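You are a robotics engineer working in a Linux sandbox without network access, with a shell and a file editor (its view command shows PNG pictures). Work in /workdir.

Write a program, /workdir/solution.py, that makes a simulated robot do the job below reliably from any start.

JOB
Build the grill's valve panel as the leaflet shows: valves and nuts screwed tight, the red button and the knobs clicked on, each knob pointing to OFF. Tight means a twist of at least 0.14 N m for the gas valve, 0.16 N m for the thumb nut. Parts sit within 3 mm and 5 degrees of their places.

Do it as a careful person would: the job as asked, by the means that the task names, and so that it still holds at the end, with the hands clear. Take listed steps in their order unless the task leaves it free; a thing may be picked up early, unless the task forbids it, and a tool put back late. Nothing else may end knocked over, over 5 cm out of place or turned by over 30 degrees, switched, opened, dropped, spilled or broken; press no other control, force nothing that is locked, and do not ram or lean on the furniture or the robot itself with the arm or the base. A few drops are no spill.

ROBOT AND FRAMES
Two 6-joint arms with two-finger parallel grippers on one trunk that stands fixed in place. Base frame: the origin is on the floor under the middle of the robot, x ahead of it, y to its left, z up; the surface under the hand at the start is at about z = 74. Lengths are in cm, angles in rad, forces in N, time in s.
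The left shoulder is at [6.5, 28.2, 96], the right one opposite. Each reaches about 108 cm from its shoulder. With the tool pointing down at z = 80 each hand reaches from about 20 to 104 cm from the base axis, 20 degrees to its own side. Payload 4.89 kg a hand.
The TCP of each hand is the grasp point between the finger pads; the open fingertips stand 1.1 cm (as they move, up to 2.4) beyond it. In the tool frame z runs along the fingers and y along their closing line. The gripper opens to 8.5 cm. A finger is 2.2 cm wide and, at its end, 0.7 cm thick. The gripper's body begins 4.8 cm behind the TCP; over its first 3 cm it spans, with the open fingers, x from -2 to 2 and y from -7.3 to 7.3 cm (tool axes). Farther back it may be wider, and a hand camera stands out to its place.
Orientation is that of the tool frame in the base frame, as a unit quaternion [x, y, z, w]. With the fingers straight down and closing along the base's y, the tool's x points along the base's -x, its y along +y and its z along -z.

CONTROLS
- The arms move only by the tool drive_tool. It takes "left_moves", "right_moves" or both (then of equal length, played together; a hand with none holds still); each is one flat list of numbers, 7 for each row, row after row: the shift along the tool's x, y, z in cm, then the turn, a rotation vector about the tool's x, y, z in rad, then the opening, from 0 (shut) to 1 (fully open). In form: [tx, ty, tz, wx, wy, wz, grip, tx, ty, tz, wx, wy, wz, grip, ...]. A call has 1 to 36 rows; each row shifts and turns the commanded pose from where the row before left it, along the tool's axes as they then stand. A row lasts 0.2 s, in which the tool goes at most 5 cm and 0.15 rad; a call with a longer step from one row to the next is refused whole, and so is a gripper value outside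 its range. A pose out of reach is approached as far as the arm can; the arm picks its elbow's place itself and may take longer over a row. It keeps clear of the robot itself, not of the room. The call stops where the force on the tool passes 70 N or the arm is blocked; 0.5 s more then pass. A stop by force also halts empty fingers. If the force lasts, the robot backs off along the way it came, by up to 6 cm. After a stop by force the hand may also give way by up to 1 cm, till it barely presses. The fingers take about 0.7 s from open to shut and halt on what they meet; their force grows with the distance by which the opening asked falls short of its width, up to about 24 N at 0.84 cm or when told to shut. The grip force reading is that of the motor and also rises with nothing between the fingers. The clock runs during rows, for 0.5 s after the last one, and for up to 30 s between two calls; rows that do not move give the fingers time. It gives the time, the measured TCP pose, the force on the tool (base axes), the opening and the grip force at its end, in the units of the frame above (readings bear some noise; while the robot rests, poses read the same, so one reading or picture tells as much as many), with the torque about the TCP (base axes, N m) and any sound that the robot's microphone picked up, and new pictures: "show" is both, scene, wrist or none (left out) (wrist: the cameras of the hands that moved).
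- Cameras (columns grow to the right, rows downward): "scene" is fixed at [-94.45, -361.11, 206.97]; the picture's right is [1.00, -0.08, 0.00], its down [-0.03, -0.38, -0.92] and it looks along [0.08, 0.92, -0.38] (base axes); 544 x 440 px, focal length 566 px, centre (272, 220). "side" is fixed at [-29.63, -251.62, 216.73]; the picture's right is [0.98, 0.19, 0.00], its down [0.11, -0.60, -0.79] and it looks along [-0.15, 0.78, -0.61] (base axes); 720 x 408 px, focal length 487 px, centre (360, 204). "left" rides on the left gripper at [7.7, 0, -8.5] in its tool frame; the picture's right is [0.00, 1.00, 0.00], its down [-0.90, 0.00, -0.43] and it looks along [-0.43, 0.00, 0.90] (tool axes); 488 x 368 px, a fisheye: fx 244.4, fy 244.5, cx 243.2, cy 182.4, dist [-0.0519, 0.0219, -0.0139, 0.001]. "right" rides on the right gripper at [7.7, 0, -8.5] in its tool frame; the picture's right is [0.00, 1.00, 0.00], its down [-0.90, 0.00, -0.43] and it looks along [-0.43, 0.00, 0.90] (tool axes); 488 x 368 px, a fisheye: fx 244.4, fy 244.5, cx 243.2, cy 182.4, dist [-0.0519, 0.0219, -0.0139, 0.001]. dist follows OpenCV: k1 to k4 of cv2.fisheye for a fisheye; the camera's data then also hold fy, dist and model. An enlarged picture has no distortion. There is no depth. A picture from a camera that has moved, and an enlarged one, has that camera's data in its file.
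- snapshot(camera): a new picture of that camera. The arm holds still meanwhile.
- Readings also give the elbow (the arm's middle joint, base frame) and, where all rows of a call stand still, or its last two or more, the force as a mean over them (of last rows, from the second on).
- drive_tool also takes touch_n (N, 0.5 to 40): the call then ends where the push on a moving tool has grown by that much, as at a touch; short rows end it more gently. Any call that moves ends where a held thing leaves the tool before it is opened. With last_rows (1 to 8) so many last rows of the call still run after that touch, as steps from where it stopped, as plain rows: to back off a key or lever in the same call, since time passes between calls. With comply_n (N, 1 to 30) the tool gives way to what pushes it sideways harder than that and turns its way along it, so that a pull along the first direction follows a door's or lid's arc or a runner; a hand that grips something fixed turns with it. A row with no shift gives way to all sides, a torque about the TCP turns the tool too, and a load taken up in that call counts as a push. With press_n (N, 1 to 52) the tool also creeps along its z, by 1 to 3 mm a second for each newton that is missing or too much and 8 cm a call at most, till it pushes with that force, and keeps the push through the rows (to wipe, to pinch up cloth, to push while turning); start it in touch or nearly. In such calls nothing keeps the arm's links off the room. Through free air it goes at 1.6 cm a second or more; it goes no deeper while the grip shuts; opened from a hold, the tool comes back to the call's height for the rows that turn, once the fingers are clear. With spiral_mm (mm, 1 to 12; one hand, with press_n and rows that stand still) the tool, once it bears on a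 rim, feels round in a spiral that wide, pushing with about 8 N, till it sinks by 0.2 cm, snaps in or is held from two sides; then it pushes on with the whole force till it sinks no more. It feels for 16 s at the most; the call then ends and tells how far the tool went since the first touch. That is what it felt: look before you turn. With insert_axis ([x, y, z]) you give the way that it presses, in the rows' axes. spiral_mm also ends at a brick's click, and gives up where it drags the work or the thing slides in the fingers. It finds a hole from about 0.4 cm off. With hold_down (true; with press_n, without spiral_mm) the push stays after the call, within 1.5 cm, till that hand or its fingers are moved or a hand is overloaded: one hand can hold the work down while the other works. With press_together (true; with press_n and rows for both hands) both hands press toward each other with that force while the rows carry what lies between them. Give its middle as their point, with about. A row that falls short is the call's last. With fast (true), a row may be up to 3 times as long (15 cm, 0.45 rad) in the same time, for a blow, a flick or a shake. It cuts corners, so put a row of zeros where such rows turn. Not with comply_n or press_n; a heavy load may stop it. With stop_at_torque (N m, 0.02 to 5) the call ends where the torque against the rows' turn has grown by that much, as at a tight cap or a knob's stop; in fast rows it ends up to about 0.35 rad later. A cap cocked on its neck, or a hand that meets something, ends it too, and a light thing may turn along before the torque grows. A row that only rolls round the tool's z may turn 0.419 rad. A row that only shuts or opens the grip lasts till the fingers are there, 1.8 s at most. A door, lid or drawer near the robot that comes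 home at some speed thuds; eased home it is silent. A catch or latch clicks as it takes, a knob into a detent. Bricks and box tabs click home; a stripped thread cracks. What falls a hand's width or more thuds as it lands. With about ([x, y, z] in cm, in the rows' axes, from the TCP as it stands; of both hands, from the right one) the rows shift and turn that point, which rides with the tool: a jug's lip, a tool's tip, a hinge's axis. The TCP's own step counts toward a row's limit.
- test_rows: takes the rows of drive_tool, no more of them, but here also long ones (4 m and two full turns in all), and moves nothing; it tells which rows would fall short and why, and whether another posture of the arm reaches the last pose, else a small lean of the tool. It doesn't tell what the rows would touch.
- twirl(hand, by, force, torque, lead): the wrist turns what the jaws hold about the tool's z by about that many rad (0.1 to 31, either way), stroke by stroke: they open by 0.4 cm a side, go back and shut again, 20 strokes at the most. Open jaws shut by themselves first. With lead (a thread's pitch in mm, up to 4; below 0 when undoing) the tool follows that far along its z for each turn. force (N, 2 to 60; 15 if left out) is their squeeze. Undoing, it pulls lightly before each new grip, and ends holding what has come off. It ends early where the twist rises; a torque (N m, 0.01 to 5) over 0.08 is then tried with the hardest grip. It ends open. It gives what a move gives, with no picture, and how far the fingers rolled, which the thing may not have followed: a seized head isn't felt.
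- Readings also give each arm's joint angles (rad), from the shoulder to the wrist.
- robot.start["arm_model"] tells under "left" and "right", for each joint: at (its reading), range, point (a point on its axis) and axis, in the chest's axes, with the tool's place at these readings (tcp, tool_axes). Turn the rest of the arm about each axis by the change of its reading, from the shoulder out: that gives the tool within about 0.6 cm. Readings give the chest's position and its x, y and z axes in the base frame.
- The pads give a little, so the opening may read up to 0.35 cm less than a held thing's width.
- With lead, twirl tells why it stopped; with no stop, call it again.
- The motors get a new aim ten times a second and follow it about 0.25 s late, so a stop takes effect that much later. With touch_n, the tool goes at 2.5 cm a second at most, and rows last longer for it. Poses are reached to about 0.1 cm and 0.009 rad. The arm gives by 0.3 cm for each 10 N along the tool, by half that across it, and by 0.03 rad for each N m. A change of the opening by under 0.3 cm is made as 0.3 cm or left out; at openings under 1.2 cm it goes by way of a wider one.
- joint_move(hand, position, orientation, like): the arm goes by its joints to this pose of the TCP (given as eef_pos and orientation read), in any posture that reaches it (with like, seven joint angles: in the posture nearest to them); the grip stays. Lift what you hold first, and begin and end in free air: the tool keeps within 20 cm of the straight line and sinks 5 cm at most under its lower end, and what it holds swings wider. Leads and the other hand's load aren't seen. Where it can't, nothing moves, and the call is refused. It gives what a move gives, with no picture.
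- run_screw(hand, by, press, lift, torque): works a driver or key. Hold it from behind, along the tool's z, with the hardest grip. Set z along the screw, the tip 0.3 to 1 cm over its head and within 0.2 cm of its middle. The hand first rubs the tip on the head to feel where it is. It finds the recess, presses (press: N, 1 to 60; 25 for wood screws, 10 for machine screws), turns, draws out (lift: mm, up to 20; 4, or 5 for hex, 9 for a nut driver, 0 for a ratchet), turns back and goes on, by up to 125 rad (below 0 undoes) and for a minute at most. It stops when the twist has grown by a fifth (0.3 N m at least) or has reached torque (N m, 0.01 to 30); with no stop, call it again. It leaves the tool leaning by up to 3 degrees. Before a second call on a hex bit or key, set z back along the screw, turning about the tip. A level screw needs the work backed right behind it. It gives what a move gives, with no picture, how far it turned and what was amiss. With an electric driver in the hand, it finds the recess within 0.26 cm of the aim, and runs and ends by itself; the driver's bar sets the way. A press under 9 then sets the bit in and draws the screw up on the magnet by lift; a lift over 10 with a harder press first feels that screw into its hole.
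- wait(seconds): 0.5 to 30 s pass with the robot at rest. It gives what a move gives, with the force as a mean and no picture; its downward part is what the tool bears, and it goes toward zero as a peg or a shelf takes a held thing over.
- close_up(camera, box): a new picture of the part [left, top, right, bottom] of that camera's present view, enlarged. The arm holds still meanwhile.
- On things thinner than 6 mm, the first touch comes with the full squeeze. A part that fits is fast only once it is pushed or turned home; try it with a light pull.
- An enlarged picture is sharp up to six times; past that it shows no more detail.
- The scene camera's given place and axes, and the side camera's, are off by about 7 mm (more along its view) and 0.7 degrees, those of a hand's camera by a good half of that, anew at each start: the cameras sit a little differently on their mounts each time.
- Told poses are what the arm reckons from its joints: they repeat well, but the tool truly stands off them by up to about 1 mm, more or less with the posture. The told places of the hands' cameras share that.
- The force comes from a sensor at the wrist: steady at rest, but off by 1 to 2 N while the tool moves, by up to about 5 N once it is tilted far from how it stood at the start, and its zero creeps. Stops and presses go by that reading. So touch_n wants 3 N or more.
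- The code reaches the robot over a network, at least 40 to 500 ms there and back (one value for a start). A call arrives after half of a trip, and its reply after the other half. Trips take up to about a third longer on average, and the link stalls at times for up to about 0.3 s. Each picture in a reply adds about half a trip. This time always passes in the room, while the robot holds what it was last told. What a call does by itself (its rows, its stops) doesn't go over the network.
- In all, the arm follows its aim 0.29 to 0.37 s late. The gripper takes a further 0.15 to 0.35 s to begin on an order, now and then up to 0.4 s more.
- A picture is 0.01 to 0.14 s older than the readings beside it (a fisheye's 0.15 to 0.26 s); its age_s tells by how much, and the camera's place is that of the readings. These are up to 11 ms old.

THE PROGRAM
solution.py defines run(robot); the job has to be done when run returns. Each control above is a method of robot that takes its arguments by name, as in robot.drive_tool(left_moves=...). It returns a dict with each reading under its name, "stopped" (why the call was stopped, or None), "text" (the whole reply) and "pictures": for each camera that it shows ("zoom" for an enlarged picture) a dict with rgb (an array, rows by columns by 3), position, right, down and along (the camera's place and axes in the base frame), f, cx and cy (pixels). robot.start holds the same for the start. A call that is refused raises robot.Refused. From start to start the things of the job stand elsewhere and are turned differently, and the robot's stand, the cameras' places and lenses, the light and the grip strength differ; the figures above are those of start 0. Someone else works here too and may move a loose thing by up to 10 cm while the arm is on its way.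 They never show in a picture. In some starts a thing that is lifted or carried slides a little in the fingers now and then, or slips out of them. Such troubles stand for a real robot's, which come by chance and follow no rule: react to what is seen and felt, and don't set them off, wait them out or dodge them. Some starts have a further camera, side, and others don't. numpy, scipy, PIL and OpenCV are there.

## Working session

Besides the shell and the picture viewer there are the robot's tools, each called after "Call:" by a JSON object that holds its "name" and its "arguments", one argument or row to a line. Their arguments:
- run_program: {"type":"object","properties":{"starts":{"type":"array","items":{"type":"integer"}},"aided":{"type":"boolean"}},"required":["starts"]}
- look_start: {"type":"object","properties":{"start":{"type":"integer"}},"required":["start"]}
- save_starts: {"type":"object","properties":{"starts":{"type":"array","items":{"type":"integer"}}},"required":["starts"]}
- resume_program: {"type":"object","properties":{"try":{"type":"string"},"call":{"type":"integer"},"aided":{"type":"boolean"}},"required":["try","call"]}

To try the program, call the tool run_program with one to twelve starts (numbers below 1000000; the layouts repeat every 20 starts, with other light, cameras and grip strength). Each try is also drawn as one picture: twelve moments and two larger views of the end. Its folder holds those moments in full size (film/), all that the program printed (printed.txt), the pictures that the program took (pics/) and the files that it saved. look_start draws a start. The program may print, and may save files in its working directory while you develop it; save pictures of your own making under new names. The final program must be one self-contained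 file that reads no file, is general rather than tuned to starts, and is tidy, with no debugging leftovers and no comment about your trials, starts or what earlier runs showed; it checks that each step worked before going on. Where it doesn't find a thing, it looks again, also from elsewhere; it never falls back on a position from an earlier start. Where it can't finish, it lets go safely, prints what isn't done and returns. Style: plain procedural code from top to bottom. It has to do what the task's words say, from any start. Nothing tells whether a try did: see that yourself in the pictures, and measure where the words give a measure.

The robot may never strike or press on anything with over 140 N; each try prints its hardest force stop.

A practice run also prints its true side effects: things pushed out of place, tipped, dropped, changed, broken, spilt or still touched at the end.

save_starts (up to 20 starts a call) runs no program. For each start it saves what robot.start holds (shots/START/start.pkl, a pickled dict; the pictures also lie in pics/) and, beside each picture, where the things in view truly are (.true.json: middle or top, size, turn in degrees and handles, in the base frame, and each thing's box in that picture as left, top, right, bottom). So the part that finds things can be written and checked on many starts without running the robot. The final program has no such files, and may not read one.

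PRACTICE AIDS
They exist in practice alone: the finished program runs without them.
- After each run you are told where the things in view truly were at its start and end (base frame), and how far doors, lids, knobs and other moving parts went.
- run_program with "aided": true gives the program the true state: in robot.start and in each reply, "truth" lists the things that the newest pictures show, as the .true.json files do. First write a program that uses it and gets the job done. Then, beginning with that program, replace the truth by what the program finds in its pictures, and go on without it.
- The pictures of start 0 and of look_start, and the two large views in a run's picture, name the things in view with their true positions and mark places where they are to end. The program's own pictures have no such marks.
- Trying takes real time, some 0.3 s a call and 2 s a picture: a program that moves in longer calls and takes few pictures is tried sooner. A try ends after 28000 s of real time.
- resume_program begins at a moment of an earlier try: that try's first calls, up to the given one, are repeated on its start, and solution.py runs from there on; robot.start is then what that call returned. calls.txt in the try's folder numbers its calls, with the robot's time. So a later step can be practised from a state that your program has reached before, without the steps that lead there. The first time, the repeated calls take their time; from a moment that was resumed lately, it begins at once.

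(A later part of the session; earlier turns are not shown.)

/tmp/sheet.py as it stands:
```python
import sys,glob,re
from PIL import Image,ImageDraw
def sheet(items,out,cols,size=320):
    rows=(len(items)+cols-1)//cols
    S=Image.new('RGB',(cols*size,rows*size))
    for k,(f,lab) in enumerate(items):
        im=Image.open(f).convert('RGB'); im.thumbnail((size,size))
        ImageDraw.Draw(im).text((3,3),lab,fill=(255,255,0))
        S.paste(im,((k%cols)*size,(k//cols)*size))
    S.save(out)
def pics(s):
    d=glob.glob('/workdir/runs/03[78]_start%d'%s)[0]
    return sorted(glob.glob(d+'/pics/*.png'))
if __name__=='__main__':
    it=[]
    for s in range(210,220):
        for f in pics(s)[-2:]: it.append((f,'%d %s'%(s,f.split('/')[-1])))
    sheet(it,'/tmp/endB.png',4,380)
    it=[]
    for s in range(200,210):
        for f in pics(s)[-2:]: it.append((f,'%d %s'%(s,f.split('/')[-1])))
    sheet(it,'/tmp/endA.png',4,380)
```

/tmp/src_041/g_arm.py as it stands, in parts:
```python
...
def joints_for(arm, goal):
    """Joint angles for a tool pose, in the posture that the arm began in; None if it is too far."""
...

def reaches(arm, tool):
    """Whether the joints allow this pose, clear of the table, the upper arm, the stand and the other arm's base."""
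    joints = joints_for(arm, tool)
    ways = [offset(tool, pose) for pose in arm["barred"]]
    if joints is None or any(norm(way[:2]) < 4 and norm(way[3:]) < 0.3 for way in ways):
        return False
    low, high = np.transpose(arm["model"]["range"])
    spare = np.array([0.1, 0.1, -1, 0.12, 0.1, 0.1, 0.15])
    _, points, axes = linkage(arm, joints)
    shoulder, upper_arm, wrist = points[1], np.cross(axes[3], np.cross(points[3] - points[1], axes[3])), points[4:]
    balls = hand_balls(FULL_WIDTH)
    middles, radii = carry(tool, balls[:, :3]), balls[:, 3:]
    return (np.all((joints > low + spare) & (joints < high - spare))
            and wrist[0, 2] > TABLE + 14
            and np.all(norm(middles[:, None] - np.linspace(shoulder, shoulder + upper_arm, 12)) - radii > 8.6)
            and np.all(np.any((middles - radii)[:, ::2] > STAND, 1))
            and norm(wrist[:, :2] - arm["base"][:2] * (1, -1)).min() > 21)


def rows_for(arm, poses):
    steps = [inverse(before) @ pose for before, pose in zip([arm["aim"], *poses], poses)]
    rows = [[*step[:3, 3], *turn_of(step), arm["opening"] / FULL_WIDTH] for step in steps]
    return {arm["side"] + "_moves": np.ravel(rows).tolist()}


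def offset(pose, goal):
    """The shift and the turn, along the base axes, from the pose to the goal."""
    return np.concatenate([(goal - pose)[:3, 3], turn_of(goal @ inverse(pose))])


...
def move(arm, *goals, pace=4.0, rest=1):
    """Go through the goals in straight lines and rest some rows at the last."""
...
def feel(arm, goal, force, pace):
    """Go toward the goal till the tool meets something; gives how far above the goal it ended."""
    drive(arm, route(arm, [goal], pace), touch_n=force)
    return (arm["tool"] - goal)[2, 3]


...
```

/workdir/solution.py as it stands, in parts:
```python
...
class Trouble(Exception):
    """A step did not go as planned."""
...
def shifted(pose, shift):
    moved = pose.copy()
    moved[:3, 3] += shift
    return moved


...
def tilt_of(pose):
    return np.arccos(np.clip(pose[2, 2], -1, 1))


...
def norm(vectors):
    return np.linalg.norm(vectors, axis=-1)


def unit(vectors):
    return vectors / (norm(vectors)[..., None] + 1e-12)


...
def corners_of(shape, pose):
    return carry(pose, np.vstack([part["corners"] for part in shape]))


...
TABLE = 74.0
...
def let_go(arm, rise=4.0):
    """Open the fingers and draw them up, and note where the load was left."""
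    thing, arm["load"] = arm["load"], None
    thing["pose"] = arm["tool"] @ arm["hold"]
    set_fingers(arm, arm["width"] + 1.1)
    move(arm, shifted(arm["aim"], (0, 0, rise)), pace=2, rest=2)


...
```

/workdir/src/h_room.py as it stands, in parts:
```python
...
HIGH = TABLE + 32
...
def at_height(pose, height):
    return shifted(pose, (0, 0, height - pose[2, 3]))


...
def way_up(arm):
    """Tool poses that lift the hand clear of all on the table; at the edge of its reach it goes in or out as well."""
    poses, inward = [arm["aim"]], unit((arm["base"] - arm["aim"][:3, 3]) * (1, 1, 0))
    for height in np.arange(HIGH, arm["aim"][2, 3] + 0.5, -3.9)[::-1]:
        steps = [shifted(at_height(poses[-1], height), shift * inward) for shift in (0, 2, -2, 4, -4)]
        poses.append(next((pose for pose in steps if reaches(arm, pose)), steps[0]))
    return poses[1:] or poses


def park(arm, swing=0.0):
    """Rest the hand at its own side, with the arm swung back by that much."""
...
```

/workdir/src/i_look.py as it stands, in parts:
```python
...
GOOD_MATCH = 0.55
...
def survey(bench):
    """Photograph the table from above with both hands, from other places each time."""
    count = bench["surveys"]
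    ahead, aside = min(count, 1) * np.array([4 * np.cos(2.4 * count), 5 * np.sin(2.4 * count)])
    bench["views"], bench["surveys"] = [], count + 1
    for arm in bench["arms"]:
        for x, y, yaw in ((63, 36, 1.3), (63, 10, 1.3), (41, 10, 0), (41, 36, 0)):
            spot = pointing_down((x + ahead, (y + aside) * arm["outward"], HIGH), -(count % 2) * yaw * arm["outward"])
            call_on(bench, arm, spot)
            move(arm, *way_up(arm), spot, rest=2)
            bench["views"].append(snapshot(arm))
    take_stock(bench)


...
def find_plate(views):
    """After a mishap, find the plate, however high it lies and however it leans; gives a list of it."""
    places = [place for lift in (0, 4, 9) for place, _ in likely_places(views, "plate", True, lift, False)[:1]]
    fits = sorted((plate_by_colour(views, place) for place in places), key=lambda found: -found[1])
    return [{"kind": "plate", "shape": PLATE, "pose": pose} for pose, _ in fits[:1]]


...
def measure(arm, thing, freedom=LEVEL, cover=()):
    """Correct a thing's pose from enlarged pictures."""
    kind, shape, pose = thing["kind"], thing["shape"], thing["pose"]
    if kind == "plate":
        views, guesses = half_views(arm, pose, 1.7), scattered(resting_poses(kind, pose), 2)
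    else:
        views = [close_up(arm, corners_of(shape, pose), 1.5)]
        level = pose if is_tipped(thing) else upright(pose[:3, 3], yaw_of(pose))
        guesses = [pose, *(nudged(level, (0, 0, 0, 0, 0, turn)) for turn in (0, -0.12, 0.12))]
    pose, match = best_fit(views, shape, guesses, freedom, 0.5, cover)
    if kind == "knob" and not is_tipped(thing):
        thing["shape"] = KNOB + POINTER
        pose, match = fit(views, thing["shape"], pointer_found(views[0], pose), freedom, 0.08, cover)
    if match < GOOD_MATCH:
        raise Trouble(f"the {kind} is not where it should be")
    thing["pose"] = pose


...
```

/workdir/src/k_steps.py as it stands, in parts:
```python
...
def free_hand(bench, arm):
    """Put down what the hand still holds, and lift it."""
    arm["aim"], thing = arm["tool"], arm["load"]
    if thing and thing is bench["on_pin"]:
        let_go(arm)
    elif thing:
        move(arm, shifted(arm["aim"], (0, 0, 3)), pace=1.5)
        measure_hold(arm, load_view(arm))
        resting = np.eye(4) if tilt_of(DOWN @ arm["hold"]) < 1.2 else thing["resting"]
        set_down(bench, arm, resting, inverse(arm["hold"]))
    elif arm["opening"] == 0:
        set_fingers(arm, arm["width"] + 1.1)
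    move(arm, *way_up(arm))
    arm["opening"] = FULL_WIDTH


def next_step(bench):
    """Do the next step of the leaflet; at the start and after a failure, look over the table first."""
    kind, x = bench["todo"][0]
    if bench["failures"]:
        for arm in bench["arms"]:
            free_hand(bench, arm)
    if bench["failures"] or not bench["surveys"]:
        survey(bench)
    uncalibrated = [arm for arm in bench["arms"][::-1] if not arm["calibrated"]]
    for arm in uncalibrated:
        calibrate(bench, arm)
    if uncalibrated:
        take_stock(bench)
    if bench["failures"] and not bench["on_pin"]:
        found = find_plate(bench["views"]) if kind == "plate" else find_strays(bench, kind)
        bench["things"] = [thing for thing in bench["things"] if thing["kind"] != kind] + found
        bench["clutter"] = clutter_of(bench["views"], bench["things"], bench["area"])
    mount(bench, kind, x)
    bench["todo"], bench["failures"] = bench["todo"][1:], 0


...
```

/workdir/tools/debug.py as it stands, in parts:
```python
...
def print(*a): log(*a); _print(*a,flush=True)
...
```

```bash
cd /workdir && for s in 431 505; do echo == $s; tail -42 runs/045_start$s/calls.txt | tr '\n' ';'; echo; done; python - <<'E'
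import sys; sys.path.insert(0,'/tmp')
from sheet import sheet
import glob
it=[]
for s in (431,505):
    p=sorted(glob.glob('/workdir/runs/045_start%d/pics/*.png'%s)); it+=[(f,'%d %s'%(s,f.split('/')[-1])) for f in p[-3:]]
    it.append((sorted(glob.glob('/workdir/runs/045_start%d/film/*'%s))[-1],'end'))
sheet(it,'/tmp/a.png',4,400)
E
ls runs/045_start431/film
```

```text
== 431
304 1025.3 s drive_tool;305 1026.5 s drive_tool;306 1030.6 s drive_tool;307 1030.7 s snapshot;308 1033.5 s drive_tool;309 1033.6 s snapshot;310 1036.2 s drive_tool;311 1036.3 s snapshot;312 1039.1 s drive_tool;313 1039.2 s snapshot;314 1042.2 s drive_tool;315 1045.0 s drive_tool;316 1045.1 s snapshot;317 1047.9 s drive_tool;318 1048.0 s snapshot;319 1050.5 s drive_tool;320 1050.7 s snapshot;321 1053.5 s drive_tool;322 1053.6 s snapshot;323 1077.2 s drive_tool;324 1077.5 s close_up;325 1077.7 s close_up;326 1088.4 s drive_tool;327 1093.3 s drive_tool;328 1094.4 s drive_tool;329 1096.5 s drive_tool;330 1097.6 s drive_tool;331 1098.6 s drive_tool;332 1099.8 s drive_tool;333 1100.8 s drive_tool;334 1101.9 s drive_tool;335 1103.2 s drive_tool;336 1104.3 s drive_tool;337 1105.3 s drive_tool;338 1106.6 s drive_tool;339 1107.6 s drive_tool;340 1108.7 s drive_tool;341 1109.7 s drive_tool;342 1110.8 s drive_tool;343 1112.0 s drive_tool;344 1113.1 s drive_tool;345 1114.1 s drive_tool;
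== 505
402 1434.3 s drive_tool;403 1437.2 s drive_tool;404 1438.5 s drive_tool;405 1442.9 s drive_tool;406 1443.1 s snapshot;407 1446.1 s drive_tool;408 1446.4 s snapshot;409 1449.2 s drive_tool;410 1449.5 s snapshot;411 1452.5 s drive_tool;412 1452.8 s snapshot;413 1455.8 s drive_tool;414 1458.7 s drive_tool;415 1459.0 s snapshot;416 1462.0 s drive_tool;417 1462.3 s snapshot;418 1465.3 s drive_tool;419 1465.5 s snapshot;420 1468.6 s drive_tool;421 1468.8 s snapshot;422 1489.8 s drive_tool;423 1494.7 s drive_tool;424 1495.0 s close_up;425 1495.3 s close_up;426 1507.3 s drive_tool;427 1512.8 s drive_tool;428 1515.0 s drive_tool;429 1516.7 s drive_tool;430 1521.6 s drive_tool;431 1523.3 s drive_tool;432 1525.1 s drive_tool;433 1525.3 s close_up;434 1528.8 s drive_tool;435 1530.5 s drive_tool;436 1532.2 s drive_tool;437 1532.5 s close_up;438 1535.9 s drive_tool;439 1537.8 s drive_tool;440 1539.5 s drive_tool;441 1539.7 s close_up;442 1543.1 s drive_tool;443 1545.3 s drive_tool;
00_0s.png
01_23s.png
02_75s.png
03_128s.png
04_159s.png
05_204s.png
06_241s.png
07_394s.png
08_550s.png
09_738s.png
10_921s.png
11_1114s.png
```

View /tmp/a.png

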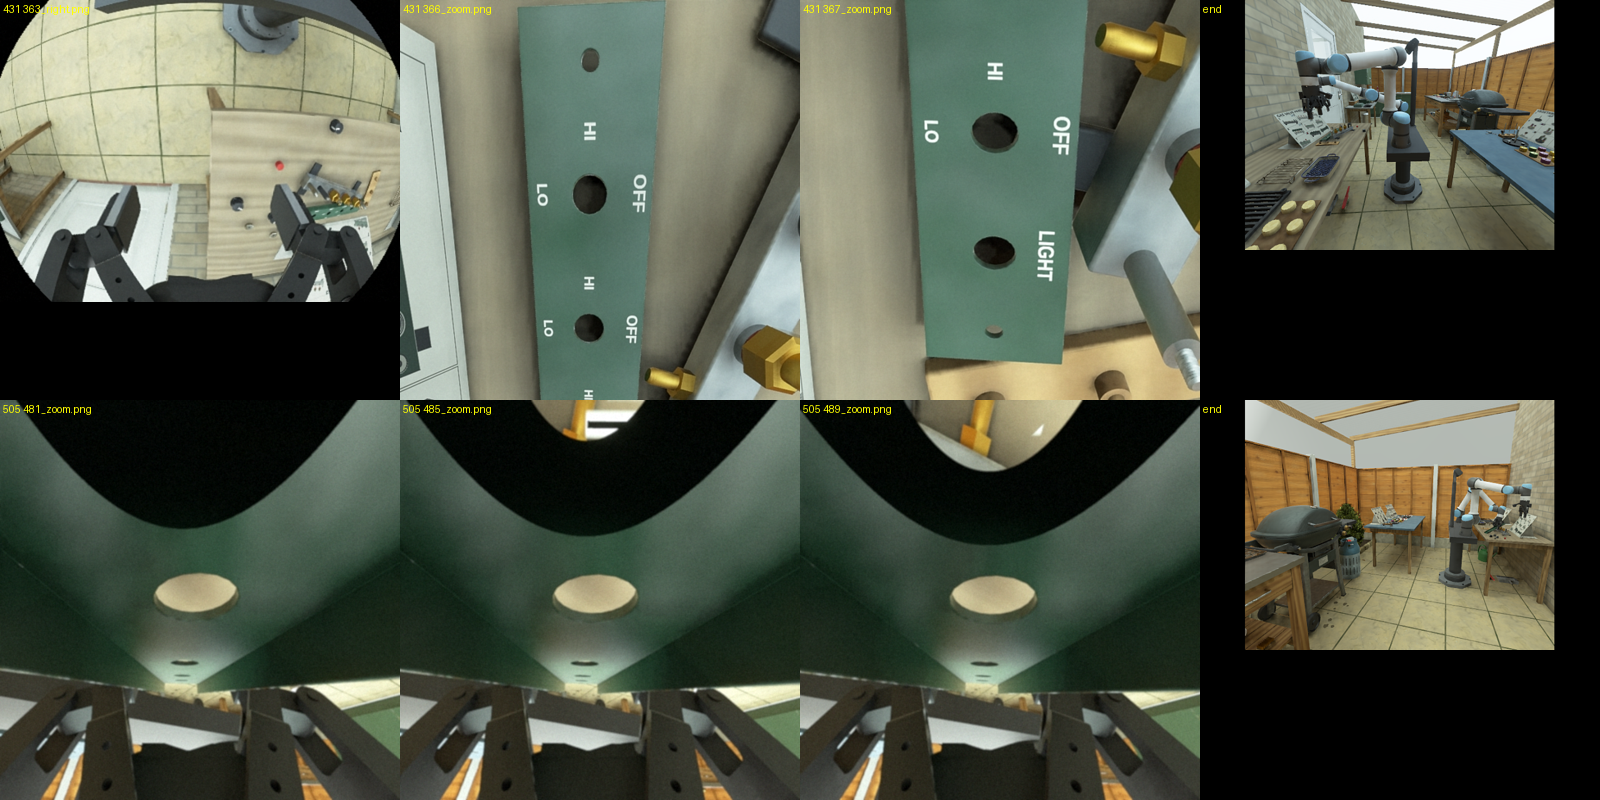

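```bash
cd /workdir && cat src/*.py - > solution.py <<'E'

def run(robot):
    np.set_printoptions(precision=2,suppress=True)
    r=robot.wait(seconds=0.5); print(r['text'][:900])
    st=dict(robot.start); st.update({k:v for k,v in r.items()})
    print(list(st))
E
echo
```

```text
(no output)
```

Call:
{"name": "resume_program", "arguments": {
  "try": "045_start431",
  "call": 331
}}

```text
start 431: the program ran to its end; ended at 1100 s after 1 calls; force stops 0; side effects: none; picture: runs/046_start431/film.png
truly, at the start (base frame, cm): gas manifold middle [61.3, 5.0, 78.7], turned -99.0 degrees; sealing washer middle [59.5, 27.5, 76.2], turned -85.0 degrees; sealing washer middle [65.3, 28.0, 76.2], turned -85.0 degrees; sealing washer middle [71.1, 28.6, 76.2], turned -85.0 degrees; fascia plate middle [49.1, 6.1, 74.8], turned -90.0 degrees; gas valve middle [48.0, 29.2, 75.3], turned -136.0 degrees; gas valve middle [49.0, 37.7, 75.3], turned 72.0 degrees; gas valve middle [42.6, 16.1, 75.3], turned 29.0 degrees; thumb nut middle [78.4, -11.8, 74.7], turned -8.0 degrees; thumb nut middle [73.1, -21.1, 74.7], turned 70.0 degrees; control knob middle [69.9, -13.8, 75.2], turned -95.0 degrees; control knob middle [41.7, -1.0, 75.2], turned -170.0 degrees; control knob middle [63.9, -25.7, 75.2], turned -33.0 degrees; spark button middle [52.4, -16.1, 74.9], turned 140.0 degrees; peg board middle [65.3, 28.0, 75.3], turned -85.0 degrees; leaflet middle [87.1, 15.0, 87.3], turned -95.0 degrees
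truly, at the end (base frame, cm): gas manifold middle [61.1, 5.3, 78.7], turned -109.0 degrees; sealing washer middle [59.8, 1.5, 78.8], turned -80.0 degrees; sealing washer middle [64.0, 13.6, 78.8], turned -43.0 degrees; sealing washer middle [61.8, 7.5, 78.8], turned -96.0 degrees; fascia plate middle [70.5, 9.1, 75.4], turned 89.0 degrees; gas valve middle [61.9, 7.6, 81.4], turned 133.0 degrees; gas valve middle [64.0, 13.6, 81.4], turned -18.0 degrees; gas valve middle [59.8, 1.5, 81.4], turned 43.0 degrees; thumb nut middle [78.4, -11.8, 74.7], turned -8.0 degrees; thumb nut middle [73.1, -21.1, 74.7], turned 70.0 degrees; control knob middle [69.9, -13.8, 75.2], turned -95.0 degrees; control knob middle [41.7, -1.0, 75.2], turned -170.0 degrees; control knob middle [63.9, -25.7, 75.2], turned -33.0 degrees; spark button middle [52.4, -16.1, 74.9], turned 140.0 degrees; leaflet middle [87.9, 14.8, 87.3], turned -94.0 degrees; peg board middle [65.3, 28.0, 75.3], turned -85.0 degrees
t: 1099.7
left_eef_pos: [52.98, 58.99, 105.84]
left_orientation: [-0.002, 1.0, 0.0, -0.001]
left_force: [1.2, -0.5, 0.0]
left_mean force: [1.05, -0.38, 0.35]
left_torque: [0.06, 0.14, 0.01]
left_grip_width: 8.52
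left_grip_force: 0.1
left_joint angles: [-0.618, -0.003, 0.0, 1.791, 1.785, 1.571, -0.616]
left_elbow: [6.31, 41.41, 138.52]
right_eef_pos: [73.84, 11.49, 92.25]
right_orientation: [-0.702, 0.707, 0.066, -0.06]
right_force: [-0.7, -0.2, -0.5]
right_mean force: [-0.65, -0.43, -0.45]
right_torque: [-0.03, -0.11, -0.03]
right_grip_width: 6.53
right_grip_force: 0.0
right_joint angles: [0.487, 1.293, 0.0, 0.019, 1.159, 1.48, -1.086]
right_elbow: [41.81, -22.31, 107.59]
chest position: [0.02, -0.0, 96.01]
chest axes: [[1.0, 0.0, 0.0], [0.0, 1.0, 0.0], [0.0, 0.0, 1.0]]
['stopped', 'text', 't', 'left_eef_pos', 'left_orientation', 'left_force', 'left_torque', 'left_grip_width', 'left_grip_force', 'left_joint angles', 'left_elbow', 'right_eef_pos', 'right_orientation', 'right_force', 'right_torque', 'right_grip_width', 'right_grip_force', 'right_joint angles', 'right_elbow', 'right hand out of reach, approached as far as the arm can', "right joints allow a turn about the tool's z of", 'chest position', 'chest axes', 'pictures', 'arm_model', 'left_mean force', 'right_mean force']
```

```bash
cd /workdir && python - <<'E'
def sub(f,a,b):
    s=open(f).read(); assert s.count(a)==1,(f,a,s.count(a)); open(f,'w').write(s.replace(a,b))
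sub('src/g_arm.py','''def reaches(arm, tool):
    """Whether the joints allow this pose, clear of the table, the upper arm, the stand and the other arm's base."""
    joints = joints_for(arm, tool)
    ways = [offset(tool, pose) for pose in arm["barred"]]
    if joints is None or any(norm(way[:2]) < 4 and norm(way[3:]) < 0.3 for way in ways):
        return False
''','''def allows(arm, tool):
    """Whether the joints allow this pose, clear of the table, the upper arm, the stand and the other arm's base."""
    joints = joints_for(arm, tool)
    if joints is None:
        return False
''')
sub('src/g_arm.py','''def rows_for(''','''def reaches(arm, tool):
    """Whether the joints allow this pose, and none like it has failed before."""
    ways = [offset(tool, pose) for pose in arm["barred"]]
    return not any(norm(way[:2]) < 4 and norm(way[3:]) < 0.3 for way in ways) and allows(arm, tool)


def rows_for(''')
sub('src/h_room.py','''    poses, inward = [arm["aim"]], unit((arm["base"] - arm["aim"][:3, 3]) * (1, 1, 0))
    for height in np.arange(HIGH, arm["aim"][2, 3] + 0.5, -3.9)[::-1]:
        steps = [shifted(at_height(poses[-1], height), shift * inward) for shift in (0, 2, -2, 4, -4)]
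        poses.append(next((pose for pose in steps if reaches(arm, pose)), steps[0]))
''','''    poses, stretch = [arm["aim"]], (arm["aim"][:3, 3] - arm["base"]) * (1, 1, 0)
    easier = unit(stretch) * np.sign(60 - norm(stretch))
    for height in np.arange(HIGH, arm["aim"][2, 3] + 0.5, -3.9)[::-1]:
        shifts = (0, 2, 4) if poses[-1][2, 3] > arm["aim"][2, 3] + 3 else (0,)
        steps = [shifted(at_height(poses[-1], height), shift * easier) for shift in shifts]
        poses.append(next((pose for pose in steps if allows(arm, pose)), steps[-1]))
''')
sub('src/k_steps.py','''    """Put down what the hand still holds, and lift it."""
    arm["aim"], thing = arm["tool"], arm["load"]
    if thing and thing is bench["on_pin"]:
        let_go(arm)
    elif thing:
        move(''','''    """Put down what the hand still holds, right where it is if that has failed before, and lift the hand."""
    arm["aim"], thing = arm["tool"], arm["load"]
    if thing and thing is bench["on_pin"]:
        let_go(arm)
    elif thing and thing.get("unwieldy"):
        feel(arm, at_height(arm["aim"], TABLE), 3, 0.3)
        let_go(arm)
    elif thing:
        thing["unwieldy"] = True
        move(''')
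sub('src/k_steps.py','''    for arm in bench["arms"]:
        try:
            free_hand(bench, arm)
            park(arm, arm["swing"])
        except (Trouble, robot.Refused) as trouble:
            print(f"Could not clear the {arm['side']} hand: {trouble}.")
''','''    for arm in bench["arms"]:
        retire(bench, arm)
''')
sub('src/k_steps.py','''def next_step(bench):''','''def retire(bench, arm):
    """Empty the hand and park it."""
    for _ in range(3):
        try:
            free_hand(bench, arm)
            park(arm, arm["swing"])
            return
        except (Trouble, arm["robot"].Refused) as trouble:
            print(f"Could not clear the {arm['side']} hand: {trouble}.")


def next_step(bench):''')
sub('src/i_look.py','''for pose, _ in fits[:1]]''','''for pose, _ in fits[:1] if tilt_of(pose) < 0.7]''')
sub('src/i_look.py','''    if match < GOOD_MATCH:
        raise Trouble(f"the {kind} is not where it should be")
    thing["pose"] = pose
''','''    if match < GOOD_MATCH or corners_of(shape, pose)[:, 2].min() < TABLE - 0.7:
        raise Trouble(f"the {kind} is not where it should be")
    thing["pose"] = pose
''')
E
cat src/*.py > solution.py && awk 'length>120' solution.py; python -c "import solution" && md5sum solution.py && cp -r src /tmp/src_047
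```

```text
eef9c4635fc6c2405135c12426504f71  solution.py
```

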